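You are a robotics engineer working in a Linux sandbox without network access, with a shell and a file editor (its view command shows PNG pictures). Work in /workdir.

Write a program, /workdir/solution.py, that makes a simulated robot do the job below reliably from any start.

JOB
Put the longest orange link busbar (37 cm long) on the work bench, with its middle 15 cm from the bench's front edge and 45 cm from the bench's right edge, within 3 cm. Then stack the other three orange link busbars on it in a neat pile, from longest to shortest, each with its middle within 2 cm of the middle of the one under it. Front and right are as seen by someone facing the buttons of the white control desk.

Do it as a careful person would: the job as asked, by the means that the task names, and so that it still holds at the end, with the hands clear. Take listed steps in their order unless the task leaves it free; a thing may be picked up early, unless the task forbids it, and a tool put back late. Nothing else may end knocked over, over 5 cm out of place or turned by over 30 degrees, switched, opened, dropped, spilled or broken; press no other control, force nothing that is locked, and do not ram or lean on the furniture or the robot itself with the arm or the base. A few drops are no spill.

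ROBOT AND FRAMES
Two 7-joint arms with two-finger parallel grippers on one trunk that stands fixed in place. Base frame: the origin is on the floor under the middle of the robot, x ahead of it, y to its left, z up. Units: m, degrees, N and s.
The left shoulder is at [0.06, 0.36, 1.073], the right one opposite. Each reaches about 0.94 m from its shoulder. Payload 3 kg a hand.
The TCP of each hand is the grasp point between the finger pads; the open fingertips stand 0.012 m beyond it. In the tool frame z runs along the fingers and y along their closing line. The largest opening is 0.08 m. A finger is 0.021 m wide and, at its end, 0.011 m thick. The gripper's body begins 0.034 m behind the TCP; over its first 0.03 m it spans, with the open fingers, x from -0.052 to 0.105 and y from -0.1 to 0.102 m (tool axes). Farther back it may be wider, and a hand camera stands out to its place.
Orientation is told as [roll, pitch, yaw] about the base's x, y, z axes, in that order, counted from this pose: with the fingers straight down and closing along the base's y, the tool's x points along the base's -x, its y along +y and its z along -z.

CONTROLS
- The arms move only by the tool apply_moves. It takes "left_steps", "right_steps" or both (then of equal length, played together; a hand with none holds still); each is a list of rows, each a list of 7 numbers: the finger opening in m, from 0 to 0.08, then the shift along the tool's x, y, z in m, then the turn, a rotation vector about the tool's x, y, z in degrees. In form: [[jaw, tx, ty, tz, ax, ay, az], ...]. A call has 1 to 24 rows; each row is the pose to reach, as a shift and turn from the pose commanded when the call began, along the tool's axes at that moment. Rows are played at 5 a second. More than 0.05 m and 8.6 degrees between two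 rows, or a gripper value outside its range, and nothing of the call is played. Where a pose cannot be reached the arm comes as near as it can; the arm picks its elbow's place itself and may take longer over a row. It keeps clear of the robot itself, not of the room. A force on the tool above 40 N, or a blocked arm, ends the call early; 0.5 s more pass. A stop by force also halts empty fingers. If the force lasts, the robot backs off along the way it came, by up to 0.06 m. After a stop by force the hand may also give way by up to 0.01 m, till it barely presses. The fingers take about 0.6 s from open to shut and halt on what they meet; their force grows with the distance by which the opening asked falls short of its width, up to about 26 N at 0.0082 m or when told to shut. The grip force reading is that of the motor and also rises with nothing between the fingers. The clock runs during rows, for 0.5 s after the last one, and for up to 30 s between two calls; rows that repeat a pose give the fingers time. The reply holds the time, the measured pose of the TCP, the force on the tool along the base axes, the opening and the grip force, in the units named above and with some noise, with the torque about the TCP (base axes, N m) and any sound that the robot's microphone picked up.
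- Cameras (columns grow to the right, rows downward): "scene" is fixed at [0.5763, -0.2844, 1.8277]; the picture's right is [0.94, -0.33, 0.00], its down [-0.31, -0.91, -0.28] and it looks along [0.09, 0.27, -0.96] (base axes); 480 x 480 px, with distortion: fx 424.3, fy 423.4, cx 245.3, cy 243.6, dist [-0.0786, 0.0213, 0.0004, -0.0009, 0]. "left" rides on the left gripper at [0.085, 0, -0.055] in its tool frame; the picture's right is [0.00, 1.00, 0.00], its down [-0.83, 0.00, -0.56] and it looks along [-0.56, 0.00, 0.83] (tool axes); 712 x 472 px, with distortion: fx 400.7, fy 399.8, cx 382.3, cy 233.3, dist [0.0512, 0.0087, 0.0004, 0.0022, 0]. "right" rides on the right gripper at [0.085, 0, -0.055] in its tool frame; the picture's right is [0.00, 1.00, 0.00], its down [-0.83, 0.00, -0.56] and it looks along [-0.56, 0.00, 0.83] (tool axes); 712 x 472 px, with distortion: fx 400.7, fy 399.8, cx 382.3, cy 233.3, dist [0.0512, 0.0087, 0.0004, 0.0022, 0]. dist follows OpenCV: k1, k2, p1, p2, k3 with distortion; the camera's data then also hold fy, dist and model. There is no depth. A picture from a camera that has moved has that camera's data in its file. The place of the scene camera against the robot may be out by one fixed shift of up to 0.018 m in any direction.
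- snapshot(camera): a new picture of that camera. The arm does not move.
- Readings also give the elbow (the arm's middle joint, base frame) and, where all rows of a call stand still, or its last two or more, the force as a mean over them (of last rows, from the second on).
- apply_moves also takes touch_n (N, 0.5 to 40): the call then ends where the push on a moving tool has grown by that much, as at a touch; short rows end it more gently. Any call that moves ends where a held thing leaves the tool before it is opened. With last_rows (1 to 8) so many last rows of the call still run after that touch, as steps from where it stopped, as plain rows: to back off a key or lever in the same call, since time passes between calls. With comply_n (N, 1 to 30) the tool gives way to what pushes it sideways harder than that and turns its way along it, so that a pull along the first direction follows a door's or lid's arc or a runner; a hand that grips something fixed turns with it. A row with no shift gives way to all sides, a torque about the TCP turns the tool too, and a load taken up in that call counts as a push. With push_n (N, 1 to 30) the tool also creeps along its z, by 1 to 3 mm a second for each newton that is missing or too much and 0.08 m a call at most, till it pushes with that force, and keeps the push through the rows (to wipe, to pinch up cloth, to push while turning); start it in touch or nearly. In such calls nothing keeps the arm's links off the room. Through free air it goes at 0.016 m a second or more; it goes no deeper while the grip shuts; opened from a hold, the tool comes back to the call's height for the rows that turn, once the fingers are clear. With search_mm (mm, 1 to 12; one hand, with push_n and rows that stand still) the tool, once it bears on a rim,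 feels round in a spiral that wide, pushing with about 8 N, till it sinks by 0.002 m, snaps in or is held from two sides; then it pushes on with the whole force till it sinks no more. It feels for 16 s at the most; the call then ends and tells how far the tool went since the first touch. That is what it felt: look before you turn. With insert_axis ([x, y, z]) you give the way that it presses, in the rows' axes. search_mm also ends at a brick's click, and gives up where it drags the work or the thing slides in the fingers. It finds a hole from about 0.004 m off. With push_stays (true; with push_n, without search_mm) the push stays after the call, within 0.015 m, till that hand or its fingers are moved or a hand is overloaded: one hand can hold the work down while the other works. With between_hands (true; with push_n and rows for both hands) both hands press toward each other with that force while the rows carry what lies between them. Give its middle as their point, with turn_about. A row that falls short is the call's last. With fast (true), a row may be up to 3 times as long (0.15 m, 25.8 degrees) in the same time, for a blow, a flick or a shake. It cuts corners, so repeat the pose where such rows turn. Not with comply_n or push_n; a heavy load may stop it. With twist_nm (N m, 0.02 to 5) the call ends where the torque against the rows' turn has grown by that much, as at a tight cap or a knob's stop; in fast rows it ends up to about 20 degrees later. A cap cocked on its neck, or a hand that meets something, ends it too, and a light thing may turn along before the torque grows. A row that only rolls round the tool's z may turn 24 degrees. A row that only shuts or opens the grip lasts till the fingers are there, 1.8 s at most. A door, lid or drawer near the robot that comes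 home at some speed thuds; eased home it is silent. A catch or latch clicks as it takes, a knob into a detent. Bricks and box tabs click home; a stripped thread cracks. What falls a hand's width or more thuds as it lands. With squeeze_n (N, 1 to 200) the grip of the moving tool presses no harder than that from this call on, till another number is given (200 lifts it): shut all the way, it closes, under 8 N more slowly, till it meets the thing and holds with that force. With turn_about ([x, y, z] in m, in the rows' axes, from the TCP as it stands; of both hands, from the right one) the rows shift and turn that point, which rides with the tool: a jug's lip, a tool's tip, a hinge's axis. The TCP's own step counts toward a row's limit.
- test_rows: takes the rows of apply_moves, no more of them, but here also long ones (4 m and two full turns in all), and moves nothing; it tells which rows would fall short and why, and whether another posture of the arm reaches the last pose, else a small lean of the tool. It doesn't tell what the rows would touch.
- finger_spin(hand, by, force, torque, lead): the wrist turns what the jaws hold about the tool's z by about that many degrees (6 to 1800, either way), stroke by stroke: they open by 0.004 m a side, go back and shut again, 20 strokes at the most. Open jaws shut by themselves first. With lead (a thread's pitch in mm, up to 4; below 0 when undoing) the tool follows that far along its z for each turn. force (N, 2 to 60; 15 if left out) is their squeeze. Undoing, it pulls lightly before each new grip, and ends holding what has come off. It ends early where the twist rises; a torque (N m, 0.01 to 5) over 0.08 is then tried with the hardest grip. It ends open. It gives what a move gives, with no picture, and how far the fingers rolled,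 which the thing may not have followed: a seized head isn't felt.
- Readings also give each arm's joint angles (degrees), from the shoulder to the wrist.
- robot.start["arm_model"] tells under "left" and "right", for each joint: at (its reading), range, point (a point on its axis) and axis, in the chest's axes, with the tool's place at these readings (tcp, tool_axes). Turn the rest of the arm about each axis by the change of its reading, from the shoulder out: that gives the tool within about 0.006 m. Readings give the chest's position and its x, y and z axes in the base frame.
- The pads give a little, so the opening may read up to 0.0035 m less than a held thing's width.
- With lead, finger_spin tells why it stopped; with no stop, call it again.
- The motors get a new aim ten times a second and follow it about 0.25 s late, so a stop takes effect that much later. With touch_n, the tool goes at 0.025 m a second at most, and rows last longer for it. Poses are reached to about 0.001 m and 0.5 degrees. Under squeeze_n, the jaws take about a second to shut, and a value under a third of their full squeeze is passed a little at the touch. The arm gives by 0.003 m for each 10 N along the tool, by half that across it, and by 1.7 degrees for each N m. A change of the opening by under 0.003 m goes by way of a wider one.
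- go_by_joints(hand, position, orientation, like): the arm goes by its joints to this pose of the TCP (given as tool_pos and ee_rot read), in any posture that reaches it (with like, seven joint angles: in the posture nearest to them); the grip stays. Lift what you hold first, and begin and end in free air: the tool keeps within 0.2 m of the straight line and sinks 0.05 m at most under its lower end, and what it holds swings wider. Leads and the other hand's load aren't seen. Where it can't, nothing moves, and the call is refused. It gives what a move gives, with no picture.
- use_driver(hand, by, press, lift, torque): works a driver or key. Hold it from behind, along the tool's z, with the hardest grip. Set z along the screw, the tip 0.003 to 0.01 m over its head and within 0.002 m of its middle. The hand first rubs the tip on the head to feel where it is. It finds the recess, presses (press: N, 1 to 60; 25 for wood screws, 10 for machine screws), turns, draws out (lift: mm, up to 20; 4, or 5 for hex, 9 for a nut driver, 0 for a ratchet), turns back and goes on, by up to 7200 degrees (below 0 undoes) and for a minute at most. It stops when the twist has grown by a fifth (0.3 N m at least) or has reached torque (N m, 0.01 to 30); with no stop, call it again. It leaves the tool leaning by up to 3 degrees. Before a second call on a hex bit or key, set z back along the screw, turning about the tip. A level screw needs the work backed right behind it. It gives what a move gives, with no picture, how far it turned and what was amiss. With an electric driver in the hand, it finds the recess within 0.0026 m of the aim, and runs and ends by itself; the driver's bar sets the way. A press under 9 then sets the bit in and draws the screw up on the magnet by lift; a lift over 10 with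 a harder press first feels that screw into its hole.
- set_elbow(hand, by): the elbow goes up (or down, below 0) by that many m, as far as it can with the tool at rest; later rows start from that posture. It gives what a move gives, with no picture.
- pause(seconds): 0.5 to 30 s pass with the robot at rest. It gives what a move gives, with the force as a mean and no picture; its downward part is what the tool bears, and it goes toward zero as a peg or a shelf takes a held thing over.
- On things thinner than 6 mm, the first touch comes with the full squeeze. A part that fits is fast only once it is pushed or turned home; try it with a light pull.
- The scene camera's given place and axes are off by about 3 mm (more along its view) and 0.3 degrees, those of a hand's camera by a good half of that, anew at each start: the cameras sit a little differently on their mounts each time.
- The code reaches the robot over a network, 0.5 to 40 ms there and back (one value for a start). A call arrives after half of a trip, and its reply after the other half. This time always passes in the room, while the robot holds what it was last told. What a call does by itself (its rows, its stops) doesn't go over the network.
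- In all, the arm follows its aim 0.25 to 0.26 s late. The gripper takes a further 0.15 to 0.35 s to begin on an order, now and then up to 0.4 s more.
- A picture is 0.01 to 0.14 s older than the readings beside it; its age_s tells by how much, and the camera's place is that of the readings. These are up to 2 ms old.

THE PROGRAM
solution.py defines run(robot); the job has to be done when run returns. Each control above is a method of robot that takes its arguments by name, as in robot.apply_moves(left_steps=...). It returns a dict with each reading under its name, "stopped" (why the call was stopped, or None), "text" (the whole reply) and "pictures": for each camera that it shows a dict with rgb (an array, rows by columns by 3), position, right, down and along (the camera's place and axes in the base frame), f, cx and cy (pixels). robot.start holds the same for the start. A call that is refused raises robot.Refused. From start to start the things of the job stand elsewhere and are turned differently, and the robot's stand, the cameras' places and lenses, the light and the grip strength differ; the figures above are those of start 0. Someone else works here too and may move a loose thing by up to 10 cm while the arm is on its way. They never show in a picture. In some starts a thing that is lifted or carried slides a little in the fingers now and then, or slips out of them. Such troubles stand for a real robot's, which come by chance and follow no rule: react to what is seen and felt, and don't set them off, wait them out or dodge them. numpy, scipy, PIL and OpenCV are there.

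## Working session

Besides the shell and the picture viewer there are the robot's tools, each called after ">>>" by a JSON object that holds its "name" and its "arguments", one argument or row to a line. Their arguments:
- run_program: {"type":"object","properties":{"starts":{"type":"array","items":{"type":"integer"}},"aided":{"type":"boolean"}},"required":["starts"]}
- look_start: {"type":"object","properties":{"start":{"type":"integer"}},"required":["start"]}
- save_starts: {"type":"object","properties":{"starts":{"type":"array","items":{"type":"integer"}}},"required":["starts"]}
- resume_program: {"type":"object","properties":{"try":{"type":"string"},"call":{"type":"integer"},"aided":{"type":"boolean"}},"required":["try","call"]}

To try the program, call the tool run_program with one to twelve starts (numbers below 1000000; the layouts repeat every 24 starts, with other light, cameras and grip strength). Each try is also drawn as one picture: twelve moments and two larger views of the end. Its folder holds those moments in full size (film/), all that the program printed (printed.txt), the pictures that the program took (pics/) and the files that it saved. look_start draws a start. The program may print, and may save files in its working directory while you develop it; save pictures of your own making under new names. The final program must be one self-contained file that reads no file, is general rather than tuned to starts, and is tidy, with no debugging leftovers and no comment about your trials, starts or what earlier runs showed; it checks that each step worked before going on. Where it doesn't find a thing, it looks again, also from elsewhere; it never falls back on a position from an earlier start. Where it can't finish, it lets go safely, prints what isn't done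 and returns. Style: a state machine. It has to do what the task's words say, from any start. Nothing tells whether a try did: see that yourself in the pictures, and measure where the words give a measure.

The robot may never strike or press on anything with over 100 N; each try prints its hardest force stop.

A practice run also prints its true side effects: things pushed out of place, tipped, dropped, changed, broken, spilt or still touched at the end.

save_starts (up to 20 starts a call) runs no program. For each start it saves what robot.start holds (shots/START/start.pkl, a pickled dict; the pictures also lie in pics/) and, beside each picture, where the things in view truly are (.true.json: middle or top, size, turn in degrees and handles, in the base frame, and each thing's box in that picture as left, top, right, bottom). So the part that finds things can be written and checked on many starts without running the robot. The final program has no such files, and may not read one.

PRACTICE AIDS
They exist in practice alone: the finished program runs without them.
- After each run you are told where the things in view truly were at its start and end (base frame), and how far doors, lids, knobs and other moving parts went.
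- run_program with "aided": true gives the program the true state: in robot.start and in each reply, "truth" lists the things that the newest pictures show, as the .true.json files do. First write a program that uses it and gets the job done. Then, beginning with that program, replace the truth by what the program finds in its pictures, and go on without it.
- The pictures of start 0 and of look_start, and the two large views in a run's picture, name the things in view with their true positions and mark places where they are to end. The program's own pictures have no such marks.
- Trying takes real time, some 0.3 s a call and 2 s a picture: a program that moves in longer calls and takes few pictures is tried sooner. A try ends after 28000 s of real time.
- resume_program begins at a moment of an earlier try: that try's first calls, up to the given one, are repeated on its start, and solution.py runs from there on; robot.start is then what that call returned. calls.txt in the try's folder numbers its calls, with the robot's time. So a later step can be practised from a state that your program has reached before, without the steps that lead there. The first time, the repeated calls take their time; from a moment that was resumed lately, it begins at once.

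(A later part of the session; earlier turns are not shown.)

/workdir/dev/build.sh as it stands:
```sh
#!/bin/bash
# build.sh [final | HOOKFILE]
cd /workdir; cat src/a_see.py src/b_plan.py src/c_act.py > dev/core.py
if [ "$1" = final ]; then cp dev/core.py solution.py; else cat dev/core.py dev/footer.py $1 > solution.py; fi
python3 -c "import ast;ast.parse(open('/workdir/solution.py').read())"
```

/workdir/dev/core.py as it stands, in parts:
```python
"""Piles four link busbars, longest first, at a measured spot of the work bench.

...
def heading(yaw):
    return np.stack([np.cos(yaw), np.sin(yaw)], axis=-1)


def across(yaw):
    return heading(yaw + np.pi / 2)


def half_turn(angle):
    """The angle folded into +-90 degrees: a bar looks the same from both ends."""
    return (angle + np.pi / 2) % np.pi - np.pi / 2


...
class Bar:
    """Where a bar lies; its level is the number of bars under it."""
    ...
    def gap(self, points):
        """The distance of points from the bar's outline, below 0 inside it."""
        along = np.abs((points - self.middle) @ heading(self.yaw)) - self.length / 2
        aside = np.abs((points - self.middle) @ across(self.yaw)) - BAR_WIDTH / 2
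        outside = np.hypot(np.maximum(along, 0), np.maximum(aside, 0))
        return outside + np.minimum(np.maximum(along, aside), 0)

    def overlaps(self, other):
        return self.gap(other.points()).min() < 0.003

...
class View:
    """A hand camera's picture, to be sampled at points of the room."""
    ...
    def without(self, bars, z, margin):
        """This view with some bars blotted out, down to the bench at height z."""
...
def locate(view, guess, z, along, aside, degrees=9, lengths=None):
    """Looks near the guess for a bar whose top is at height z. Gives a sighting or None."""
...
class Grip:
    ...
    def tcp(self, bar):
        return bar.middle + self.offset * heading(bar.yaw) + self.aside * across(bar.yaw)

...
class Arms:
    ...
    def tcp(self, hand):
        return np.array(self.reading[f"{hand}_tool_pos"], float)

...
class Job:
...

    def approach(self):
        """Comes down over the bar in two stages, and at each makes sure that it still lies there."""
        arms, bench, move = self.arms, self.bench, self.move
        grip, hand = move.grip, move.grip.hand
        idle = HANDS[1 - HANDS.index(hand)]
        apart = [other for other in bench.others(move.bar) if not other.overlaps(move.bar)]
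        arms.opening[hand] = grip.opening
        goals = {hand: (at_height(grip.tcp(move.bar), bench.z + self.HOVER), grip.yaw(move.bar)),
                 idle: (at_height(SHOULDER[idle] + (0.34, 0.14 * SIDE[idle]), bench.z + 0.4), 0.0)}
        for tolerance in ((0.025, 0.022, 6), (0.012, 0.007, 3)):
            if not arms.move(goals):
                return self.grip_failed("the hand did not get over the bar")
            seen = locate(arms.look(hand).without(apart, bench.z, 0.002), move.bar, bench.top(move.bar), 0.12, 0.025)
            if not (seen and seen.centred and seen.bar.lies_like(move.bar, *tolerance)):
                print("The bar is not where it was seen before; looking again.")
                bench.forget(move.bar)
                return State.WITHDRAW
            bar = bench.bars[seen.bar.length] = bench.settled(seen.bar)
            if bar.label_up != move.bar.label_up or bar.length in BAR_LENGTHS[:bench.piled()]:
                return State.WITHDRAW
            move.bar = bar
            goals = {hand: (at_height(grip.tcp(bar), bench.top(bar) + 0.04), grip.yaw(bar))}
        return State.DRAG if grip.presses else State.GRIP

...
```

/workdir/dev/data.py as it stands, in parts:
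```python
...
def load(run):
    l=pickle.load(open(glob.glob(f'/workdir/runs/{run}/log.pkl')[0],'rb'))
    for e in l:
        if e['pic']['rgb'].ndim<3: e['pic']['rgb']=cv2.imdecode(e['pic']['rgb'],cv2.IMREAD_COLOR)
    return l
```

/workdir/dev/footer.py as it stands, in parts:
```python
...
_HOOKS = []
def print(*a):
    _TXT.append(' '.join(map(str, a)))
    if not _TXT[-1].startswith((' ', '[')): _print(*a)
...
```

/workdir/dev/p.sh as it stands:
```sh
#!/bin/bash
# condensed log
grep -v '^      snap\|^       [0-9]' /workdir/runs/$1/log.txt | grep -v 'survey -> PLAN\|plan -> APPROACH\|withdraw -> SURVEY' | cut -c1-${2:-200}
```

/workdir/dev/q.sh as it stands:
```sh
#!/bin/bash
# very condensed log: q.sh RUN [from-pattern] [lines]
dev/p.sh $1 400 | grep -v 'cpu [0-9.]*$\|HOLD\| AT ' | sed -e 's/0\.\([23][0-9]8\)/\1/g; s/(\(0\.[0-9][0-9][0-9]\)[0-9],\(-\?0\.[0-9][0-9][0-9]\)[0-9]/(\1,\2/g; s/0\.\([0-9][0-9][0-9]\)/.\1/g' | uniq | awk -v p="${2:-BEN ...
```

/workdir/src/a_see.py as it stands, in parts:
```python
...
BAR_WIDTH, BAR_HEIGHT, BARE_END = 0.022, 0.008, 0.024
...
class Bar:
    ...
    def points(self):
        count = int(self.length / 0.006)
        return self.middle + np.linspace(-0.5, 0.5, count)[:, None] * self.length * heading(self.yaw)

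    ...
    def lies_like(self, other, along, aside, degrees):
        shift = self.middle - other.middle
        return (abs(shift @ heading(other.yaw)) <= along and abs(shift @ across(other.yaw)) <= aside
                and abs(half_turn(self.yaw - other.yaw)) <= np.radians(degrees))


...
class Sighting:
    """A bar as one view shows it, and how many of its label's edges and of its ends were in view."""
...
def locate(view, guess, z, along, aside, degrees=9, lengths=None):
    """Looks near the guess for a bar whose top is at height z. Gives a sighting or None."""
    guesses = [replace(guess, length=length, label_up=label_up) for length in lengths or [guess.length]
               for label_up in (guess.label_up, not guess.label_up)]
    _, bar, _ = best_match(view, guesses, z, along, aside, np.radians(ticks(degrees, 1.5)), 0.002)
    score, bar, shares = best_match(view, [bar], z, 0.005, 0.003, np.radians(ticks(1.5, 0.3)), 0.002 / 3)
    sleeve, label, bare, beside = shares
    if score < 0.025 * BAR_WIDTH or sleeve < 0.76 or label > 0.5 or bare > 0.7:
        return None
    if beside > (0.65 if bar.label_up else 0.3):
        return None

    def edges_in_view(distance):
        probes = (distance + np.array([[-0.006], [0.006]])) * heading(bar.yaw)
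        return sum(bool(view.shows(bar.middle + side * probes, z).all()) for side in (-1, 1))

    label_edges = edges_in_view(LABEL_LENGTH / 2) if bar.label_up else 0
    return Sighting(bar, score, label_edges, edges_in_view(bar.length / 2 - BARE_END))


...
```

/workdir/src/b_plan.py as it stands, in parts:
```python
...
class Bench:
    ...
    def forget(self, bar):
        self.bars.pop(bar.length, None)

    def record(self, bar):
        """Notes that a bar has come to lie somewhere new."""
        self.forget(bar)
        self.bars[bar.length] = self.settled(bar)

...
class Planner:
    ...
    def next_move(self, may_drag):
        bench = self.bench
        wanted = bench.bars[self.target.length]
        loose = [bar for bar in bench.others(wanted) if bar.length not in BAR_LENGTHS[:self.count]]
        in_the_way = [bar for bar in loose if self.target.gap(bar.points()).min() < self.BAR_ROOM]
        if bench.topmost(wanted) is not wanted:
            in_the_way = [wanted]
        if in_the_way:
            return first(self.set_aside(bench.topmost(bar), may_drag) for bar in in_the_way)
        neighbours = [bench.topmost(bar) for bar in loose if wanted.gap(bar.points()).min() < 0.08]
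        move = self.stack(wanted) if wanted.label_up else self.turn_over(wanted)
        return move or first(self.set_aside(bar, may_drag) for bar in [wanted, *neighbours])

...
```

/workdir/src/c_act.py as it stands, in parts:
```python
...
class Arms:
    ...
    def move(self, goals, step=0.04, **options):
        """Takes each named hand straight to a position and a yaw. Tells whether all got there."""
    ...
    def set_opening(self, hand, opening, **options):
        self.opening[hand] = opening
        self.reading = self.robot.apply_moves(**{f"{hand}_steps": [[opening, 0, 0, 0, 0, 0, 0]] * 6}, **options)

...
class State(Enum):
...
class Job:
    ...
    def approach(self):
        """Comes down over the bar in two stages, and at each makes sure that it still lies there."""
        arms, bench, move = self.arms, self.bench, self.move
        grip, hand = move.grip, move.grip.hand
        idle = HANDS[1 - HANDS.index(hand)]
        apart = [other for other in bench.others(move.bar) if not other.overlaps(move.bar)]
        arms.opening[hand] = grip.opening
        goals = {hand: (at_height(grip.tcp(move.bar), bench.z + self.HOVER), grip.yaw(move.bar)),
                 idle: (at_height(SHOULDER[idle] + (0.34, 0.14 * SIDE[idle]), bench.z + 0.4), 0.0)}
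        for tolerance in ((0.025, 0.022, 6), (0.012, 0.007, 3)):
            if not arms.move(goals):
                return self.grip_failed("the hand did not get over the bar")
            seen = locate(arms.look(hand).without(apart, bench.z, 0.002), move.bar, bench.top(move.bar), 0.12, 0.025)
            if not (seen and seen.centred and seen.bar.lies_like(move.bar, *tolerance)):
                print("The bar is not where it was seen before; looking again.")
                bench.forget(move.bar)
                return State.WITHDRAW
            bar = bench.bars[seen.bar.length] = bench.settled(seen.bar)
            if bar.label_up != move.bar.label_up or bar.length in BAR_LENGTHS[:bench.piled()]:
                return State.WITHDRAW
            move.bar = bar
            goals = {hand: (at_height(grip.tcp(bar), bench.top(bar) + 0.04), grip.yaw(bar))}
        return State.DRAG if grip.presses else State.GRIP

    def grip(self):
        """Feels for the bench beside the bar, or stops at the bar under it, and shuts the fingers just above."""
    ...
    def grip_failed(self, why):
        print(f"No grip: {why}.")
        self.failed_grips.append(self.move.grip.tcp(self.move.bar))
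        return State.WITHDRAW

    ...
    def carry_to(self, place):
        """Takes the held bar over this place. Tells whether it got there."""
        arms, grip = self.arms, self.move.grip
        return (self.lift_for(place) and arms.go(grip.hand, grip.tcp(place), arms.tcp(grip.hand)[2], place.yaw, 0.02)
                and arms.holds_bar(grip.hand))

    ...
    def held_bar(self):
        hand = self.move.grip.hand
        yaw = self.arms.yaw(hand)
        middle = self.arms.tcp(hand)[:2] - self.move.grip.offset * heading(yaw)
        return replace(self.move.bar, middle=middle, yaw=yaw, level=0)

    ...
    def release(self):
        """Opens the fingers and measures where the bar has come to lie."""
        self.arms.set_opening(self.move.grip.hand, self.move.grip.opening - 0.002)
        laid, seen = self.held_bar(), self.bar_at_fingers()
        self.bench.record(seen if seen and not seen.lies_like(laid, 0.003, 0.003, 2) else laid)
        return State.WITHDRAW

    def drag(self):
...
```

```bash
cd /workdir && grep -n "snap\|approach\|survey" runs/014_start9/log.txt | sed -n 58,72p | cut -c1-150; cat > dev/t10.py <<'EOF'
# t10.py tags runs... : locate on logged views against the truth
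import sys;sys.path[:0]=['dev']
from data import *
import core
from core import *
rng=np.random.default_rng(0)
last=[]
bm=core.best_match
def spy(*a):
    r=bm(*a); last[:]=[r]; return r
core.best_match=spy
def tb(t): return Bar(t['size'][0],np.array(t['centre'][:2]),np.radians(t['yaw']),int(round((t['centre'][2]-.864)/.008)),t['tilt']<90)
for run in sys.argv[2:]:
  run,_,rg=run.partition(':'); rg=[int(x) for x in rg.split('-')] if rg else [0,999]
  for k,e in enumerate(load(run)):
    if not re.search(sys.argv[1],e['tag']) or not e['truth'] or not rg[0]<=k<=rg[1]: continue
    v=View(e['pic'],*e['pose'],e['jaw']); T=[t for t in e['truth'] if t['name']=='link busbar']; tcp=e['pose'][0]
    T=[t for t in T if not any(np.linalg.norm(np.array(o['centre'][:2])-t['centre'][:2])<.012 and o['centre'][2]>t['centre'][2]+.004 for o in T)]
    t=min(T,key=lambda t:tb(t).gap(tcp[:2])); b=tb(t); c=t['centre']
    if e['jaw']<.03: b=replace(b,level=0)
    if e['tag']=='approach': v=v.without([tb(o) for o in T if o is not t and not tb(o).overlaps(b)],.86,.002)
    g=replace(b,middle=b.middle+rng.normal(0,.003,2),yaw=b.yaw+rng.normal(0,.02))
    s=locate(v,g,c[2]+.004,.12,.025); sc,f,sh=last[0]; dm=f.middle-b.middle
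    print(k,e['tag'],f'z{tcp[2]:.3f}',b.length,b.level,t['tilt'],'OK' if s else 'FAIL',f.label_up,f"al {dm@heading(b.yaw)*1e3:.1f} as {dm@across(b.yaw)*1e3:.1f} yaw {np.degrees(half_turn(f.yaw-b.yaw)):.1f} sc {sc*1e3:.2f}",np.round(sh,2),s and (s.label_edges,s.ends))
EOF
python3 dev/t10.py approach 014_start9:39-52 014_start3:63-72; dev/q.sh 014_start6 'INJECT 288' 50;
```

```text
197:[180.1] survey -> PLAN cpu 1.9
203:      snap 41 right [(0.368, [0.707, -0.166, 0.864], -89.0, 0), (0.328, [0.706, -0.166, 0.872], -89.0, 0), (0.288, [0.659, -0.166, 0.864], -89.0, 
205:      snap 42 right [(0.368, [0.707, -0.166, 0.864], -89.0, 0), (0.328, [0.706, -0.166, 0.872], -89.0, 0), (0.288, [0.659, -0.166, 0.864], -89.0, 
207:[187.3] approach -> WITHDRAW cpu 0.7
213:      snap 43 right [(0.368, [0.707, -0.166, 0.864], -89.0, 0), (0.328, [0.706, -0.166, 0.872], -89.0, 0), (0.288, [0.659, -0.166, 0.864], -89.0, 
214:      snap 44 left [(0.368, [0.707, -0.166, 0.864], -89.0, 0), (0.328, [0.706, -0.166, 0.872], -89.0, 0), (0.288, [0.659, -0.166, 0.864], -89.0, 1
215:[192.6] survey -> PLAN cpu 2.0
221:      snap 45 right [(0.368, [0.707, -0.166, 0.864], -89.0, 0), (0.328, [0.706, -0.166, 0.872], -89.0, 0), (0.288, [0.659, -0.166, 0.864], -89.0, 
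223:      snap 46 right [(0.368, [0.707, -0.166, 0.864], -89.0, 0), (0.328, [0.706, -0.166, 0.872], -89.0, 0), (0.288, [0.659, -0.166, 0.864], -89.0, 
225:[200.0] approach -> WITHDRAW cpu 0.7
231:      snap 47 right [(0.368, [0.707, -0.166, 0.864], -89.0, 0), (0.328, [0.706, -0.166, 0.872], -89.0, 0), (0.288, [0.659, -0.166, 0.864], -89.0, 
232:      snap 48 left [(0.368, [0.707, -0.166, 0.864], -89.0, 0), (0.328, [0.706, -0.166, 0.872], -89.0, 0), (0.288, [0.659, -0.166, 0.864], -89.0, 1
233:[205.4] survey -> PLAN cpu 2.3
239:      snap 49 right [(0.368, [0.707, -0.166, 0.864], -89.0, 0), (0.328, [0.706, -0.166, 0.872], -89.0, 0), (0.288, [0.659, -0.166, 0.864], -89.0, 
241:      snap 50 right [(0.368, [0.707, -0.166, 0.864], -89.0, 0), (0.328, [0.706, -0.166, 0.872], -89.0, 0), (0.288, [0.659, -0.166, 0.864], -89.0, 
41 approach z0.991 0.288 0 180 OK False al -1.0 as 2.4 yaw 0.4 sc 4.11 [0.99 0.   0.01 0.04] (0, 1)
42 approach z0.906 0.288 0 180 OK False al -44.4 as 1.3 yaw 0.4 sc 3.99 [0.98 0.   0.   0.01] (0, 0)
45 approach z0.992 0.288 0 180 OK False al -1.4 as 2.0 yaw 0.1 sc 4.07 [0.99 0.   0.01 0.04] (0, 1)
46 approach z0.907 0.288 0 180 OK False al -42.2 as 1.5 yaw 0.0 sc 4.03 [0.98 0.   0.   0.01] (0, 0)
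49 approach z0.989 0.288 0 180 OK False al -0.8 as 1.7 yaw 0.1 sc 4.12 [0.99 0.   0.01 0.04] (0, 1)
50 approach z0.909 0.288 0 180 OK False al -43.0 as 1.4 yaw 0.2 sc 4.06 [0.98 0.   0.   0.01] (0, 0)
65 approach z0.990 0.288 0 180 OK False al 1.6 as -2.0 yaw 0.8 sc 5.12 [0.99 0.   0.01 0.03] (0, 2)
66 approach z0.906 0.288 0 180 OK False al 0.7 as -1.2 yaw 0.7 sc 4.52 [0.99 0.   0.03 0.  ] (0, 0)
69 approach z0.992 0.288 0 180 OK False al 1.8 as -1.9 yaw 0.9 sc 5.13 [0.99 0.   0.01 0.03] (0, 2)
70 approach z0.907 0.288 0 180 OK False al 18.0 as -0.7 yaw 0.9 sc 4.58 [0.99 0.   0.03 0.  ] (0, 0)
INJECT 288 aside .0146 along -.003 yaw -0.7
   TRUTH moved 288 ([.599, -.163, .894], -91.0, 1) -> ([.614, -.164, .864], -91.0, 180) snap 45
   BARS 248:(.672,.260,77.5,L0) 368:(.658,-.161,90.2,L0) 328:(.659,-.160,90.1,L1) 288:(.613,-.165,89.4,L0,DOWN) piled 2
   MOVE right -0.04 .032   288:(.613,-.165,89.4,L0,DOWN) -> 288:(.589,-.180,90.2,L0,DOWN) => 288:(.589,-.180,90.2,L0,DOWN)
The bar is not where it was seen before; looking again.
   BARS 248:(.672,.260,77.5,L0) 368:(.658,-.161,90.2,L0) 328:(.659,-.160,90.1,L1) 288:(.613,-.165,89.6,L0,DOWN) piled 2
   MOVE right -0.04 .032   288:(.613,-.165,89.6,L0,DOWN) -> 288:(.589,-.180,90.2,L0,DOWN) => 288:(.589,-.180,90.2,L0,DOWN)
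The bar is not where it was seen before; looking again.
   BARS 248:(.672,.260,77.5,L0) 368:(.658,-.161,90.2,L0) 328:(.659,-.160,90.1,L1) 288:(.613,-.164,89.6,L0,DOWN) piled 2
   MOVE right -0.04 .032   288:(.613,-.164,89.6,L0,DOWN) -> 288:(.589,-.180,90.2,L0,DOWN) => 288:(.589,-.180,90.2,L0,DOWN)
The bar is not where it was seen before; looking again.
   BARS 248:(.672,.260,77.5,L0) 368:(.658,-.161,90.2,L0) 328:(.659,-.160,90.1,L1) 288:(.613,-.165,89.5,L0,DOWN) piled 2
   MOVE right -0.02 .032   288:(.613,-.165,89.5,L0,DOWN) -> 288:(.589,-.180,90.2,L0,DOWN) => 288:(.589,-.180,90.2,L0,DOWN)
The bar is not where it was seen before; looking again.
   BARS 248:(.672,.260,77.5,L0) 368:(.658,-.161,90.2,L0) 328:(.659,-.160,90.1,L1) 288:(.613,-.164,89.6,L0,DOWN) piled 2
   MOVE right -0.04 .032   288:(.613,-.164,89.6,L0,DOWN) -> 288:(.589,-.180,90.2,L0,DOWN) => 288:(.589,-.180,90.2,L0,DOWN)
The bar is not where it was seen before; looking again.
   BARS 248:(.672,.260,77.5,L0) 368:(.658,-.161,90.2,L0) 328:(.659,-.160,90.1,L1) 288:(.613,-.165,89.7,L0,DOWN) piled 2
   MOVE right -0.05 .032   288:(.613,-.165,89.7,L0,DOWN) -> 288:(.589,-.180,90.2,L0,DOWN) => 288:(.589,-.180,90.2,L0,DOWN)
   BARS 248:(.672,.260,77.5,L0) 368:(.658,-.161,90.2,L0) 328:(.659,-.160,90.1,L1) 288:(.589,-.181,90.4,L0,DOWN) piled 2
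   MOVE right -.128 0.04  TURN 288:(.589,-.181,90.4,L0,DOWN) -> => 288:(.589,-.181,90.4,L0,DOWN)
The hand was stopped on its way; setting the bar down there.
   TRUTH moved 288 ([0.59, -.181, .864], -90.0, 180) -> ([.588, -.151, .864], 91.0, 0) snap 76
   BARS 248:(.672,.260,77.5,L0) 368:(.658,-.161,90.2,L0) 328:(.659,-.160,90.1,L1) 288:(.587,-.151,90.9,L0) piled 2
   MOVE right 0.0 0.04   288:(.587,-.151,90.9,L0) -> 288:(.599,-.160,90.1,L2) => 288:(.659,-.160,90.1,L2)
   BARS 248:(.672,.260,77.5,L0) 368:(.658,-.161,90.2,L0) 328:(.659,-.160,90.1,L1) 288:(.659,-.159,90.2,L2) piled 3
   MOVE left 0.07 0.04   248:(.672,.260,-102.5,L0) -> 248:(.587,.179,-89.8,L0) => 248:(.587,.179,-89.8,L0)
   BARS 368:(.658,-.161,90.2,L0) 328:(.659,-.160,90.1,L1) 288:(.659,-.159,90.2,L2) 248:(.585,.179,-89.5,L0) piled 3
   MOVE right 0.0 0.04   248:(.585,.179,90.5,L0) -> 248:(.599,-.159,90.2,L3) => 248:(.659,-.159,90.2,L3)
INJECT 248 aside .0353 along -.003 yaw -1.4
   TRUTH moved 248 ([.597, -0.16, .903], -91.0, 0) -> ([.623, -.163, .864], -91.0, 0) snap 97
   BARS 368:(.658,-.161,90.2,L0) 328:(.659,-.160,90.1,L1) 288:(.659,-.159,90.2,L2) 248:(.623,-.164,89.1,L0) piled 3
   MOVE right 0.0 0.06 DRAG  248:(.623,-.164,89.1,L0) -> 248:(.599,-.180,89.1,L0) => 248:(.599,-.180,89.1,L0)
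   TRUTH moved 248 ([.623, -.163, .864], -91.0, 0) -> ([.601, -.181, .864], -91.0, 0) snap 101
   BARS 368:(.658,-.161,90.2,L0) 328:(.659,-.160,90.1,L1) 288:(.659,-.159,90.2,L2) 248:(.600,-.181,89.2,L0) piled 3
   MOVE right 0.0 0.04   248:(.600,-.181,89.2,L0) -> 248:(.599,-.159,90.2,L3) => 248:(.659,-.159,90.2,L3)
   BARS 368:(.658,-.161,90.2,L0) 328:(.659,-.160,90.1,L1) 288:(.659,-.159,90.2,L2) 248:(.661,-.159,90.4,L3) piled 4
Done: the four busbars are piled at the spot, from longest to shortest.
```

```bash
cd /workdir && dev/q.sh 014_start21 'INJECT' 50; grep -n -A14 "TURN" runs/014_start6/log.txt | grep -v snap | tail -5 | cut -c1-200
```

```text
INJECT 328 aside -.0172 along .005 yaw 1.2
   TRUTH moved 328 ([.767, -.207, .887], 91.0, 0) -> ([.729, -.202, .864], 90.0, 0) snap 17
   BARS 288:(.625,.150,89.9,L0) 248:(.724,.150,90.1,L0) 368:(.707,-.209,90.5,L0) 328:(.727,-.201,90.4,L0) piled 1
   MOVE right -0.1 0.04   248:(.724,.150,90.1,L0) -> 248:(.636,-.189,90.3,L0) => 248:(.636,-.189,90.3,L0)
   BARS 288:(.625,.150,89.9,L0) 368:(.707,-.209,90.5,L0) 328:(.727,-.201,90.4,L0) 248:(.636,-.190,90.4,L0) piled 1
   MOVE right 0.0 0.06 DRAG  328:(.727,-.201,90.4,L0) -> 328:(.766,-.209,90.4,L0) => 328:(.766,-.209,90.4,L0)
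   TRUTH moved 328 ([.729, -.202, .864], 90.0, 0) -> ([.768, -208, .864], 88.0, 0) snap 28
   BARS 288:(.625,.150,89.9,L0) 368:(.707,-.209,90.5,L0) 248:(.636,-.190,90.4,L0) 328:(.765,-.204,88.5,L0) piled 1
   MOVE right 0.0 0.04   328:(.765,-.204,88.5,L0) -> 328:(.7673,-2087,90.5,L1) => 328:(.707,-.209,90.5,L1)
   BARS 288:(.625,.150,89.9,L0) 368:(.707,-.209,90.5,L0) 248:(.636,-.190,90.4,L0) 328:(.7074,-2086,90.6,L1) piled 2
   MOVE right 0.0 0.04   288:(.625,.150,89.9,L0) -> 288:(.647,-.209,90.6,L2) => 288:(.7074,-2086,90.6,L2)
INJECT 288 aside .0138 along -.002 yaw 0.4
   TRUTH moved 288 ([.649, -.207, .894], -89.0, 0) -> ([.667, -0.21, .864], -89.0, 180) snap 42
   BARS 368:(.707,-.209,90.5,L0) 248:(.636,-.190,90.4,L0) 328:(.7074,-2086,90.6,L1) 288:(.6648,-2087,90.8,L0,DOWN) piled 2
   MOVE left -0.07 0.06 DRAG  288:(.6648,-2087,-89.2,L0,DOWN) -> 288:(.674,.210,-89.2,L0,DOWN) => 288:(.674,.210,-89.2,L0,DOWN)
   BARS 368:(.707,-.209,90.5,L0) 248:(.636,-.190,90.4,L0) 328:(.7074,-2086,90.6,L1) 288:(.677,.194,90.9,L0,DOWN) piled 2
   MOVE left -.128 0.04  TURN 288:(.677,.194,-89.1,L0,DOWN) -> => 288:(.677,.194,-89.1,L0,DOWN)
   TRUTH moved 288 ([.667, -0.21, .864], -89.0, 180) -> ([0.68, .198, .864], 91.0, 0) snap 50
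   BARS 368:(.707,-.209,90.5,L0) 248:(.636,-.190,90.4,L0) 328:(.7074,-2086,90.6,L1) 288:(.675,.197,91.1,L0) piled 2
   MOVE left 0.0 0.04   288:(.675,.197,-88.9,L0) -> 288:(.624,.150,-89.7,L0) => 288:(.624,.150,-89.7,L0)
   BARS 368:(.707,-.209,90.5,L0) 248:(.636,-.190,90.4,L0) 328:(.7074,-2086,90.6,L1) 288:(.624,.148,-89.6,L0) piled 2
   MOVE right 0.0 0.04   288:(.624,.148,90.4,L0) -> 288:(.647,-.209,90.6,L2) => 288:(.7074,-2086,90.6,L2)
   TRUTH moved 288 ([.624, .143, .864], 90.0, 0) -> ([.647, .198, .864], 90.0, 0) snap 60
The bar is not where it was seen before; looking again.
   BARS 368:(.707,-.209,90.5,L0) 248:(.636,-.190,90.4,L0) 328:(.7074,-2086,90.6,L1) 288:(.642,.198,90.2,L0) piled 2
   MOVE left 0.0 0.04   288:(.642,.198,-89.8,L0) -> 288:(.624,.150,-89.7,L0) => 288:(.624,.150,-89.7,L0)
   BARS 368:(.707,-.209,90.5,L0) 248:(.636,-.190,90.4,L0) 328:(.7074,-2086,90.6,L1) 288:(.625,.149,-89.8,L0) piled 2
   MOVE right 0.0 0.04   288:(.625,.149,90.2,L0) -> 288:(.647,-.209,90.6,L2) => 288:(.7074,-2086,90.6,L2)
   BARS 368:(.707,-.209,90.5,L0) 248:(.636,-.190,90.4,L0) 328:(.7074,-2086,90.6,L1) 288:(.706,-.209,90.8,L2) piled 3
   MOVE right 0.0 0.04   248:(.636,-.190,90.4,L0) -> 248:(.646,-.210,90.8,L3) => 248:(.706,-.209,90.8,L3)
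INJECT 248 aside .0278 along .004 yaw 0.8
   TRUTH moved 248 ([.646, -.209, .902], -90.0, 1) -> ([.678, -.205, .864], -89.0, 0) snap 82
   BARS 368:(.707,-.209,90.5,L0) 328:(.7074,-2086,90.6,L1) 288:(.706,-.209,90.8,L2) 248:(.677,-.202,90.9,L0) piled 3
   MOVE right 0.0 0.06 DRAG  248:(.677,-.202,90.9,L0) -> 248:(.646,-.209,90.9,L0) => 248:(.646,-.209,90.9,L0)
   TRUTH moved 248 ([.678, -.205, .864], -89.0, 0) -> ([.649, -0.21, .864], -89.0, 0) snap 86
   BARS 368:(.707,-.209,90.5,L0) 328:(.7074,-2086,90.6,L1) 288:(.706,-.209,90.8,L2) 248:(.6473,-2086,90.9,L0) piled 3
   MOVE right 0.0 0.04   248:(.6473,-2086,90.9,L0) -> 248:(.646,-.210,90.8,L3) => 248:(.706,-.209,90.8,L3)
   BARS 368:(.707,-.209,90.5,L0) 328:(.7074,-2086,90.6,L1) 288:(.706,-.209,90.8,L2) 248:(.706,-.209,90.9,L3) piled 4
Done: the four busbars are piled at the spot, from longest to shortest.
383-       351.6 right 23 [0.5862, -0.0421, 0.8799] [0.2, 0.1, 90.9] F [-1.1, 0.0, 0.1] M [-0.01, 0.02, -0.01] w 0.0002 0.1 stopped in row 19 (right hand): the force on the tool changed by as much as 
384-       353.6 right 6 [0.5867, -0.0428, 0.8801] [0.2, 0.1, 91.0] F [-0.1, -0.3, 0.2] M [-0.01, 0.03, -0.03] w 0.012 0.0 
385-       355.5 right 7 [0.5863, -0.0427, 0.9891] [0.2, 0.1, 91.0] F [0.5, -0.8, -0.1] M [0.03, -0.01, 0.01] w 0.012 0.0 
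386-[355.5] withdraw -> SURVEY cpu 0.0
387-       358.9 right 14 [0.5084, -0.2404, 1.2801] [0.0, -0.1, -0.1] F [-0.2, 0.9, 0.6] M [-0.01, -0.03, -0.02] w 0.0802 0.1 
```

```bash
cd /workdir && for r in 014_start6 014_start21; do grep -A24 "TURN " runs/$r/log.txt | grep -v snap | cut -c1-215 | tail -19; done
```

```text
[317.4] approach -> GRIP cpu 0.5
   AT 0.288:(0.5884,-0.1830,90.7,L0,DOWN)
       322.8 right 23 [0.5884, -0.3106, 0.8722] [0.3, 0.1, 90.9] F [0.7, -0.8, 2.6] M [0.0, -0.09, 0.01] w 0.0399 0.1 
       323.8 right 8 [0.5884, -0.3106, 0.8721] [0.2, 0.1, 90.9] F [0.4, -0.3, -0.5] M [-0.02, -0.01, -0.01] w 0.0399 0.1 stopped in row 2 (right hand): the force on the tool changed by as much as was asked; the comm
       324.7 right 2 [0.5896, -0.3111, 0.873] [-0.1, -0.2, 90.4] F [-0.5, -0.2, 0.7] M [0.0, -0.03, 0.0] w 0.0399 0.0 
       328.2 right 6 [0.5897, -0.311, 0.873] [-0.1, -0.2, 90.4] F [-0.1, -0.7, -0.2] M [-0.03, -0.05, -0.03] w 0.022 11.5 
[328.2] grip -> TURN_OVER cpu 0.0
       333.3 right 20 [0.5892, -0.2625, 1.1477] [-0.1, 0.1, 90.7] F [0.0, 1.0, 2.5] M [0.05, 0.07, 0.04] w 0.02 8.4 
       334.6 right 4 [0.5884, -0.2316, 1.1418] [-0.3, 0.2, 90.7] F [-1.4, 0.8, 6.4] M [0.03, 0.05, 0.0] w 0.02 7.8 
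       336.4 right 6 [0.5888, -0.1646, 1.125] [0.5, 0.1, 90.7] F [-0.1, 0.1, -0.7] M [-0.05, -0.01, 0.01] w 0.02 8.1 
       338.1 right 6 [0.587, -0.0996, 1.1057] [-0.2, -0.3, 90.7] F [0.0, -0.8, -0.7] M [0.02, 0.03, -0.04] w 0.02 8.1 
       339.8 right 6 [0.587, -0.0467, 1.0603] [0.2, 0.2, 90.6] F [0.2, 0.2, -1.4] M [0.03, 0.03, -0.03] w 0.02 8.0 
       342.2 right 13 [0.5861, -0.043, 0.9467] [-0.1, -0.2, 91.0] F [0.4, 0.8, -0.5] M [-0.03, 0.04, 0.0] w 0.0118 0.0 stopped in row 10 (right hand): the held thing left the tool; the commanded pose is now the meas
The hand was stopped on its way; setting the bar down there.
[342.2] turn_over -> WITHDRAW cpu 0.0
       347.4 right 23 [0.5861, -0.0437, 0.9077] [-0.1, -0.2, 91.0] F [-0.8, -0.2, 0.8] M [0.05, 0.0, -0.04] w 0.0002 0.0 
       351.6 right 23 [0.5862, -0.0421, 0.8799] [0.2, 0.1, 90.9] F [-1.1, 0.0, 0.1] M [-0.01, 0.02, -0.01] w 0.0002 0.1 stopped in row 19 (right hand): the force on the tool changed by as much as was asked; the comm
       353.6 right 6 [0.5867, -0.0428, 0.8801] [0.2, 0.1, 91.0] F [-0.1, -0.3, 0.2] M [-0.01, 0.03, -0.03] w 0.012 0.0 
       355.5 right 7 [0.5863, -0.0427, 0.9891] [0.2, 0.1, 91.0] F [0.5, -0.8, -0.1] M [0.03, -0.01, 0.01] w 0.012 0.0 
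[250.6] approach -> GRIP cpu 0.7
   AT 0.288:(0.6809,0.2014,-89.1,L0,DOWN)
       256.1 left 23 [0.6794, 0.3285, 0.8722] [0.1, -0.1, -89.0] F [0.1, -0.3, 0.7] M [0.0, 0.03, 0.02] w 0.0398 0.2 stopped in row 23 (left hand): the force on the tool changed by as much as was asked; the commande
       257.0 left 2 [0.6787, 0.33, 0.873] [0.2, -0.1, -89.0] F [-0.5, 0.6, 0.4] M [0.0, -0.04, -0.02] w 0.0398 0.1 
       260.5 left 6 [0.6787, 0.33, 0.873] [0.2, -0.1, -89.0] F [0.1, 0.1, -0.1] M [-0.05, -0.02, -0.01] w 0.02 8.5 
[260.5] grip -> TURN_OVER cpu 0.0
       265.1 left 20 [0.6803, 0.2801, 1.1472] [-0.3, 0.2, -89.5] F [-0.3, 1.1, 0.4] M [0.03, 0.03, 0.02] w 0.02 8.0 
       266.2 left 3 [0.6813, 0.2525, 1.1425] [0.2, 0.1, -89.0] F [0.2, 0.8, 4.8] M [0.0, 0.13, 0.0] w 0.02 8.8 
       267.9 left 6 [0.6813, 0.1809, 1.1335] [0.1, -0.1, -89.0] F [-0.5, -1.1, 12.1] M [0.17, 0.16, 0.03] w 0.02 8.6 
       269.6 left 6 [0.6819, 0.1188, 1.0965] [-0.2, -0.1, -88.9] F [0.1, -0.3, -1.5] M [0.0, 0.0, 0.0] w 0.0199 7.9 
       270.5 left 2 [0.682, 0.119, 1.1028] [-0.1, 0.1, -89.4] F [-0.3, -0.5, -1.1] M [-0.07, -0.01, 0.03] w 0.02 8.3 
       272.3 left 6 [0.6841, 0.0624, 1.0608] [0.1, 0.0, -88.9] F [-1.3, 0.6, -1.0] M [0.03, 0.01, 0.07] w 0.02 8.3 
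       275.4 left 13 [0.6827, 0.0655, 0.8928] [0.1, 0.0, -88.9] F [-0.3, -1.2, 0.1] M [0.11, 0.02, -0.02] w 0.0199 8.0 
[275.4] turn_over -> WITHDRAW cpu 0.0
       279.0 left 16 [0.6833, 0.0643, 0.8718] [0.1, 0.0, -88.9] F [0.8, 0.1, 0.1] M [0.09, -0.01, 0.0] w 0.0199 8.2 stopped in row 16 (left hand): the force on the tool changed by as much as was asked; the commanded
       281.1 left 6 [0.6833, 0.0643, 0.8718] [0.1, 0.0, -88.9] F [-0.4, -0.9, -0.8] M [-0.02, -0.02, 0.02] w 0.0318 0.0 
       283.1 left 7 [0.6821, 0.0638, 0.99] [0.1, -0.1, -88.9] F [0.6, 0.2, -0.5] M [-0.01, 0.04, 0.0] w 0.0318 0.1 
[283.1] withdraw -> SURVEY cpu 0.0
       286.3 right 13 [0.5577, -0.2904, 1.281] [-0.2, 0.0, 0.1] F [0.3, 0.5, 0.6] M [0.02, 0.01, 0.0] w 0.0798 0.1 
```

```bash
cd /workdir && python3 - <<'EOF'
import re
def sub(f,a,b):
    s=open(f).read(); assert s.count(a)==1,(f,a,s.count(a)); open(f,'w').write(s.replace(a,b))
sub('src/a_see.py','''    return Sighting(bar, score, label_edges, edges_in_view(bar.length / 2 - BARE_END))
''','''    seen = Sighting(bar, score, label_edges, edges_in_view(bar.length / 2 - BARE_END))
    if not seen.centred:
        aside = (bar.middle - guess.middle) @ across(bar.yaw)
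        seen.bar = replace(bar, middle=guess.middle + aside * across(bar.yaw))
    return seen
''')
sub('src/c_act.py','''            if not (seen and seen.centred and seen.bar.lies_like(move.bar, *tolerance)):
                print("The bar is not where it was seen before; looking again.")
                bench.forget(move.bar)
                return State.WITHDRAW
''','''            if not (seen and (seen.centred or not move.bar.label_up) and seen.bar.lies_like(move.bar, *tolerance)):
                bench.forget(move.bar)
                return self.grip_failed("the bar is not where it was seen before")
''')
sub('src/c_act.py','''        self.bench.record(seen if seen and not seen.lies_like(laid, 0.003, 0.003, 2) else laid)
''','''        self.bench.record(seen if seen and not seen.lies_like(laid, 0.003, 0.003, 2) else laid)
        self.failed_grips.clear()
''')
sub('src/b_plan.py','if wanted.gap(bar.points()).min() < 0.08]','if wanted.gap(bar.points()).min() < self.BAR_ROOM]')
EOF
cat > dev/h_drop.py <<'EOF'

_S = {}
def _drop(job, name, s):
    if 'rng' not in _S:
        _S['rng'] = np.random.default_rng(int(abs(job.arms.robot.start['left_tool_pos'][0]) * 1e4) + 1); job.MOST_SURVEYS = 45
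    rng = _S['rng']
    if name == 'check_pile' and s is State.SET_DOWN and job.move.end.level and _S.get(job.move.bar.length, 0) < 1:
        _S[job.move.bar.length] = _S.get(job.move.bar.length, 0) + 1
        end = job.move.end; side = np.sign((job.held_bar().middle - end.middle) @ across(end.yaw))
        kind = rng.random()
        aside = rng.uniform(0.008, 0.026)
        along, yaw = rng.normal(0, .004), rng.normal(0, 1)
        if kind < .25: aside, yaw = rng.uniform(0.0, 0.012), rng.uniform(-12, 12)
        elif kind < .4: aside, yaw = rng.uniform(0.01, 0.03), rng.uniform(-15, 15)
        elif kind < .5: aside, along = rng.uniform(0, .009), rng.uniform(-.06, .06)
        print(f'INJECT {end.length} aside {side * aside:.4f} along {along:.3f} yaw {yaw:.1f}')
        job.carry_to(replace(end, middle=end.middle + side * aside * across(end.yaw) + along * heading(end.yaw), yaw=end.yaw + np.radians(yaw)))
        job.arms.set_opening(job.move.grip.hand, 0.05); job.bench.forget(end)
        return State.WITHDRAW
_HOOKS.append(_drop)
EOF
sed -i 's/    if not _TXT\[-1\].startswith((. ., .\[.)): _print(\*a)/    if _TXT[-1].startswith(("Done", "Not done", "Traceback", "The step")): _print(*a)/' dev/footer.py; grep -n "_print(" dev/footer.py
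dev/build.sh dev/h_drop.py
```

```text
11:    if _TXT[-1].startswith(("Done", "Not done", "Traceback", "The step")): _print(*a)
```

>>> {"name": "run_program", "arguments": {
  "starts": [9,3,17,18,20,23],
  "aided": true
}}

```text
start 9: the program ran to its end; ended at 655 s after 361 calls; force stops 0; side effects: none; picture: runs/015_start9/film.png
truly, at the start (base frame, m): link busbar middle [0.598, -0.221, 0.864], turned -90.0 degrees; link busbar middle [0.787, -0.076, 0.864], turned -86.0 degrees; link busbar middle [0.63, 0.2, 0.864], turned -90.0 degrees; link busbar middle [0.737, 0.216, 0.864], turned 56.0 degrees; main switch middle [0.865, 0.266, 0.927], turned to 90.0 degrees (shut 0.0, open 90.0); mode switch middle [0.865, 0.331, 0.927], turned to 0.0 degrees (shut 0.0, open 90.0); vacuum switch middle [0.865, 0.396, 0.927], turned to 0.0 degrees (shut 0.0, open 90.0); swing across button middle [0.865, 0.455, 0.923], slid to -0.0 (shut 0.0, open 0.004); knurled nut middle [0.91, 0.075, 0.901], turned -90.0 degrees; used cap bin middle [0.915, -0.37, 0.882], turned -90.0 degrees
truly, at the end (base frame, m): link busbar middle [0.707, -0.166, 0.864], turned -89.0 degrees; bench front strip top [0.695, 0.59, 0.86], turned -90.0 degrees; link busbar middle [0.707, -0.167, 0.872], turned 91.0 degrees; link busbar middle [0.703, -0.215, 0.88], turned -88.0 degrees; link busbar middle [0.737, 0.216, 0.864], turned 56.0 degrees
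truly, parts that move: main switch turns from 0 (shut) to 90 (open) degrees: 90 at the start, 90 to 90 on the way, 90 at the end; mode switch turns from 0 (shut) to 90 (open) degrees: 0 at the start, 0 to 0 on the way, 0 at the end; vacuum switch turns from 0 (shut) to 90 (open) degrees: 0 at the start, 0 to 0 on the way, 0 at the end; swing across button slides from 0 (shut) to 4 (open) mm: -0 at the start, -0 to -0 on the way, -0 at the end; scanner button slides from 0 (shut) to 3 (open) mm: -0 at the start, -0 to -0 on the way, -0 at the end; emergency stop button slides from 0 (shut) to 8 (open) mm: 0 at the start, 0 to 0 on the way, 0 at the end; degreaser bottle trigger turns from 0 (shut) to 20 (open) degrees: -0 at the start, -0 to -0 on the way, -0 at the end; reset button slides from 0 (shut) to 4 (open) mm: -0 at the start, -0 to -0 on the way, -0 at the end
Not done: the tries ran out. Busbars that are not in their place: 29 cm, 25 cm.

start 3: the program ran to its end; ended at 595 s after 332 calls; force stops 1, the hardest at 50 N; side effects: none; picture: runs/015_start3/film.png
truly, at the start (base frame, m): link busbar middle [0.589, -0.175, 0.864], turned -90.0 degrees; link busbar middle [0.75, -0.104, 0.864], turned 86.0 degrees; link busbar middle [0.63, 0.2, 0.864], turned -90.0 degrees; link busbar middle [0.692, 0.207, 0.864], turned -98.0 degrees; main switch middle [0.865, 0.266, 0.927], turned to 90.0 degrees (shut 0.0, open 90.0); mode switch middle [0.865, 0.331, 0.927], turned to 0.0 degrees (shut 0.0, open 90.0); knurled nut middle [0.91, 0.075, 0.901], turned -90.0 degrees; vacuum switch middle [0.865, 0.396, 0.927], turned to 0.0 degrees (shut 0.0, open 90.0)
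truly, at the end (base frame, m): link busbar middle [0.706, -0.165, 0.864], turned -90.0 degrees; bench front strip top [0.695, 0.59, 0.86], turned -90.0 degrees; link busbar middle [0.708, -0.163, 0.872], turned 90.0 degrees; link busbar middle [0.711, -0.163, 0.88], turned -90.0 degrees; link busbar middle [0.71, -0.164, 0.888], turned 90.0 degrees
truly, parts that move: main switch turns from 0 (shut) to 90 (open) degrees: 90 at the start, 90 to 90 on the way, 90 at the end; mode switch turns from 0 (shut) to 90 (open) degrees: 0 at the start, 0 to 0 on the way, 0 at the end; vacuum switch turns from 0 (shut) to 90 (open) degrees: 0 at the start, 0 to 0 on the way, 0 at the end; scanner button slides from 0 (shut) to 3 (open) mm: -0 at the start, -0 to -0 on the way, -0 at the end; degreaser bottle trigger turns from 0 (shut) to 20 (open) degrees: -0 at the start, -0 to -0 on the way, -0 at the end; emergency stop button slides from 0 (shut) to 8 (open) mm: 0 at the start, 0 to 0 on the way, 0 at the end; swing across button slides from 0 (shut) to 4 (open) mm: -0 at the start, -0 to -0 on the way, -0 at the end; reset button slides from 0 (shut) to 4 (open) mm: -0 at the start, -0 to -0 on the way, -0 at the end
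Done: the four busbars are piled at the spot, from longest to shortest.

start 17: the program ran to its end; ended at 645 s after 409 calls; force stops 0; side effects: none; picture: runs/015_start17/film.png
truly, at the start (base frame, m): link busbar middle [0.594, -0.341, 0.864], turned -90.0 degrees; link busbar middle [0.801, -0.289, 0.864], turned 90.0 degrees; link busbar middle [0.63, 0.15, 0.864], turned -90.0 degrees; link busbar middle [0.73, 0.15, 0.864], turned -90.0 degrees; main switch middle [0.865, 0.216, 0.927], turned to 90.0 degrees (shut 0.0, open 90.0); used cap bin middle [0.915, -0.42, 0.882], turned -90.0 degrees; degreaser bottle trigger middle [0.915, -0.607, 1.04], turned to -0.0 degrees (shut 0.0, open 20.0); used port cap middle [0.935, -0.382, 0.875], turned -90.0 degrees; mode switch middle [0.865, 0.281, 0.927], turned to 0.0 degrees (shut 0.0, open 90.0); degreaser bottle middle [0.93, -0.58, 0.972], turned 60.0 degrees
truly, at the end (base frame, m): link busbar middle [0.708, -0.214, 0.864], turned -90.0 degrees; bench front strip top [0.695, 0.54, 0.86], turned -90.0 degrees; link busbar middle [0.71, -0.215, 0.872], turned 91.0 degrees; link busbar middle [0.686, -0.215, 0.864], turned -90.0 degrees; link busbar middle [0.73, 0.15, 0.864], turned -90.0 degrees
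truly, parts that move: main switch turns from 0 (shut) to 90 (open) degrees: 90 at the start, 90 to 90 on the way, 90 at the end; degreaser bottle trigger turns from 0 (shut) to 20 (open) degrees: -0 at the start, -0 to -0 on the way, -0 at the end; mode switch turns from 0 (shut) to 90 (open) degrees: 0 at the start, 0 to 0 on the way, 0 at the end; scanner button slides from 0 (shut) to 3 (open) mm: -0 at the start, -0 to -0 on the way, -0 at the end; vacuum switch turns from 0 (shut) to 90 (open) degrees: 0 at the start, 0 to 0 on the way, 0 at the end; swing across button slides from 0 (shut) to 4 (open) mm: -0 at the start, -0 to -0 on the way, -0 at the end; emergency stop button slides from 0 (shut) to 8 (open) mm: 0 at the start, 0 to 0 on the way, 0 at the end; reset button slides from 0 (shut) to 4 (open) mm: -0 at the start, -0 to -0 on the way, -0 at the end
Not done: the tries ran out. Busbars that are not in their place: 29 cm, 25 cm.

start 18: the program ran to its end; ended at 425 s after 253 calls; force stops 0; side effects: none; picture: runs/015_start18/film.png
truly, at the start (base frame, m): link busbar middle [0.532, -0.363, 0.864], turned -90.0 degrees; bench front strip top [0.645, 0.54, 0.86], turned -90.0 degrees; link busbar middle [0.705, -0.344, 0.864], turned -85.0 degrees; link busbar middle [0.58, 0.15, 0.864], turned -90.0 degrees; link busbar middle [0.68, 0.15, 0.864], turned -90.0 degrees; main switch middle [0.815, 0.216, 0.927], turned to 90.0 degrees (shut 0.0, open 90.0); mode switch middle [0.815, 0.281, 0.927], turned to 0.0 degrees (shut 0.0, open 90.0); vacuum switch middle [0.815, 0.346, 0.927], turned to 0.0 degrees (shut 0.0, open 90.0); degreaser bottle trigger middle [0.865, -0.607, 1.04], turned to -0.0 degrees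 (shut 0.0, open 20.0); used cap bin middle [0.865, -0.42, 0.882], turned -90.0 degrees; knurled nut middle [0.86, 0.025, 0.901], turned -90.0 degrees; used port cap middle [0.885, -0.382, 0.875], turned -90.0 degrees; degreaser bottle middle [0.88, -0.58, 0.972], turned 60.0 degrees; swing across button middle [0.815, 0.405, 0.923], slid to -0.0 (shut 0.0, open 0.004); used port cap middle [0.911, -0.416, 0.875], turned -90.0 degrees; emergency stop button middle [0.938, 0.221, 0.944], slid to 0.0 (shut 0.0, open 0.008)
truly, at the end (base frame, m): link busbar middle [0.659, -0.211, 0.864], turned -90.0 degrees; bench front strip top [0.645, 0.54, 0.86], turned -90.0 degrees; link busbar middle [0.66, -0.211, 0.872], turned -90.0 degrees; link busbar middle [0.66, -0.211, 0.88], turned -90.0 degrees; link busbar middle [0.66, -0.212, 0.888], turned 90.0 degrees
truly, parts that move: main switch turns from 0 (shut) to 90 (open) degrees: 90 at the start, 90 to 90 on the way, 90 at the end; mode switch turns from 0 (shut) to 90 (open) degrees: 0 at the start, 0 to 0 on the way, 0 at the end; vacuum switch turns from 0 (shut) to 90 (open) degrees: 0 at the start, 0 to 0 on the way, 0 at the end; degreaser bottle trigger turns from 0 (shut) to 20 (open) degrees: -0 at the start, -0 to -0 on the way, -0 at the end; swing across button slides from 0 (shut) to 4 (open) mm: -0 at the start, -0 to -0 on the way, -0 at the end; emergency stop button slides from 0 (shut) to 8 (open) mm: 0 at the start, 0 to 0 on the way, 0 at the end; scanner button slides from 0 (shut) to 3 (open) mm: -0 at the start, -0 to -0 on the way, -0 at the end; reset button slides from 0 (shut) to 4 (open) mm: -0 at the start, -0 to -0 on the way, -0 at the end
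Done: the four busbars are piled at the spot, from longest to shortest.

start 20: the program ran to its end; ended at 505 s after 277 calls; force stops 0; side effects: link bar tipped; picture: runs/015_start20/film.png
truly, at the start (base frame, m): link busbar middle [0.638, -0.126, 0.864], turned -90.0 degrees; bench front strip top [0.745, 0.59, 0.86], turned -90.0 degrees; link busbar middle [0.815, -0.278, 0.864], turned -94.0 degrees; link busbar middle [0.68, 0.2, 0.864], turned -90.0 degrees; link busbar middle [0.78, 0.2, 0.864], turned -90.0 degrees; main switch middle [0.915, 0.266, 0.927], turned to 90.0 degrees (shut 0.0, open 90.0); mode switch middle [0.915, 0.331, 0.927], turned to 0.0 degrees (shut 0.0, open 90.0); knurled nut middle [0.96, 0.075, 0.901], turned -90.0 degrees; vacuum switch middle [0.915, 0.396, 0.927], turned to 0.0 degrees (shut 0.0, open 90.0)
truly, at the end (base frame, m): link busbar middle [0.761, -0.159, 0.864], turned -90.0 degrees; bench front strip top [0.745, 0.59, 0.86], turned -90.0 degrees; link busbar middle [0.761, -0.159, 0.872], turned -91.0 degrees; link busbar middle [0.761, -0.158, 0.88], turned 90.0 degrees; link busbar middle [0.74, -0.157, 0.871], turned -93.0 degrees
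truly, parts that move: main switch turns from 0 (shut) to 90 (open) degrees: 90 at the start, 90 to 90 on the way, 90 at the end; mode switch turns from 0 (shut) to 90 (open) degrees: 0 at the start, 0 to 0 on the way, 0 at the end; vacuum switch turns from 0 (shut) to 90 (open) degrees: 0 at the start, 0 to 0 on the way, 0 at the end; scanner button slides from 0 (shut) to 3 (open) mm: -0 at the start, -0 to -0 on the way, -0 at the end; degreaser bottle trigger turns from 0 (shut) to 20 (open) degrees: -0 at the start, -0 to -0 on the way, -0 at the end; swing across button slides from 0 (shut) to 4 (open) mm: -0 at the start, -0 to -0 on the way, -0 at the end; emergency stop button slides from 0 (shut) to 8 (open) mm: 0 at the start, 0 to 0 on the way, 0 at the end; reset button slides from 0 (shut) to 4 (open) mm: -0 at the start, -0 to -0 on the way, -0 at the end
Not done: the next bar was not found. Busbars that are not in their place: 25 cm.

start 23: the program ran to its end; ended at 701 s after 429 calls; force stops 1, the hardest at 40 N; side effects: link bar tipped; picture: runs/015_start23/film.png
truly, at the start (base frame, m): link busbar middle [0.612, -0.321, 0.864], turned -90.0 degrees; bench front strip top [0.695, 0.54, 0.86], turned -90.0 degrees; link busbar middle [0.79, -0.25, 0.864], turned -90.0 degrees; link busbar middle [0.63, 0.15, 0.864], turned -90.0 degrees; link busbar middle [0.756, 0.2, 0.864], turned 86.0 degrees; main switch middle [0.865, 0.216, 0.927], turned to 90.0 degrees (shut 0.0, open 90.0); mode switch middle [0.865, 0.281, 0.927], turned to 0.0 degrees (shut 0.0, open 90.0); vacuum switch middle [0.865, 0.346, 0.927], turned to 0.0 degrees (shut 0.0, open 90.0); swing across button middle [0.865, 0.405, 0.923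], slid to -0.0 (shut 0.0, open 0.004); knurled nut middle [0.91, 0.025, 0.901], turned -90.0 degrees; lower button middle [0.865, 0.46, 0.923], slid to -0.0 (shut 0.0, open 0.004); reset button middle [0.947, 0.35, 0.923], slid to -0.0 (shut 0.0, open 0.004); emergency stop button middle [0.988, 0.221, 0.944], slid to 0.0 (shut 0.0, open 0.008)
truly, at the end (base frame, m): link busbar middle [0.708, -0.22, 0.864], turned -90.0 degrees; bench front strip top [0.695, 0.54, 0.86], turned -90.0 degrees; link busbar middle [0.708, -0.219, 0.872], turned -90.0 degrees; link busbar middle [0.68, -0.225, 0.871], turned -90.0 degrees; link busbar middle [0.756, 0.2, 0.864], turned 86.0 degrees
truly, parts that move: main switch turns from 0 (shut) to 90 (open) degrees: 90 at the start, 90 to 90 on the way, 90 at the end; mode switch turns from 0 (shut) to 90 (open) degrees: 0 at the start, 0 to 0 on the way, 0 at the end; vacuum switch turns from 0 (shut) to 90 (open) degrees: 0 at the start, 0 to 0 on the way, 0 at the end; swing across button slides from 0 (shut) to 4 (open) mm: -0 at the start, -0 to -0 on the way, -0 at the end; lower button slides from 0 (shut) to 4 (open) mm: -0 at the start, -0 to -0 on the way, -0 at the end; reset button slides from 0 (shut) to 4 (open) mm: -0 at the start, -0 to -0 on the way, -0 at the end; emergency stop button slides from 0 (shut) to 8 (open) mm: 0 at the start, 0 to 0 on the way, 0 at the end; degreaser bottle trigger turns from 0 (shut) to 20 (open) degrees: -0 at the start, -0 to -0 on the way, -0 at the end
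Not done: the tries ran out. Busbars that are not in their place: 29 cm, 25 cm.
```

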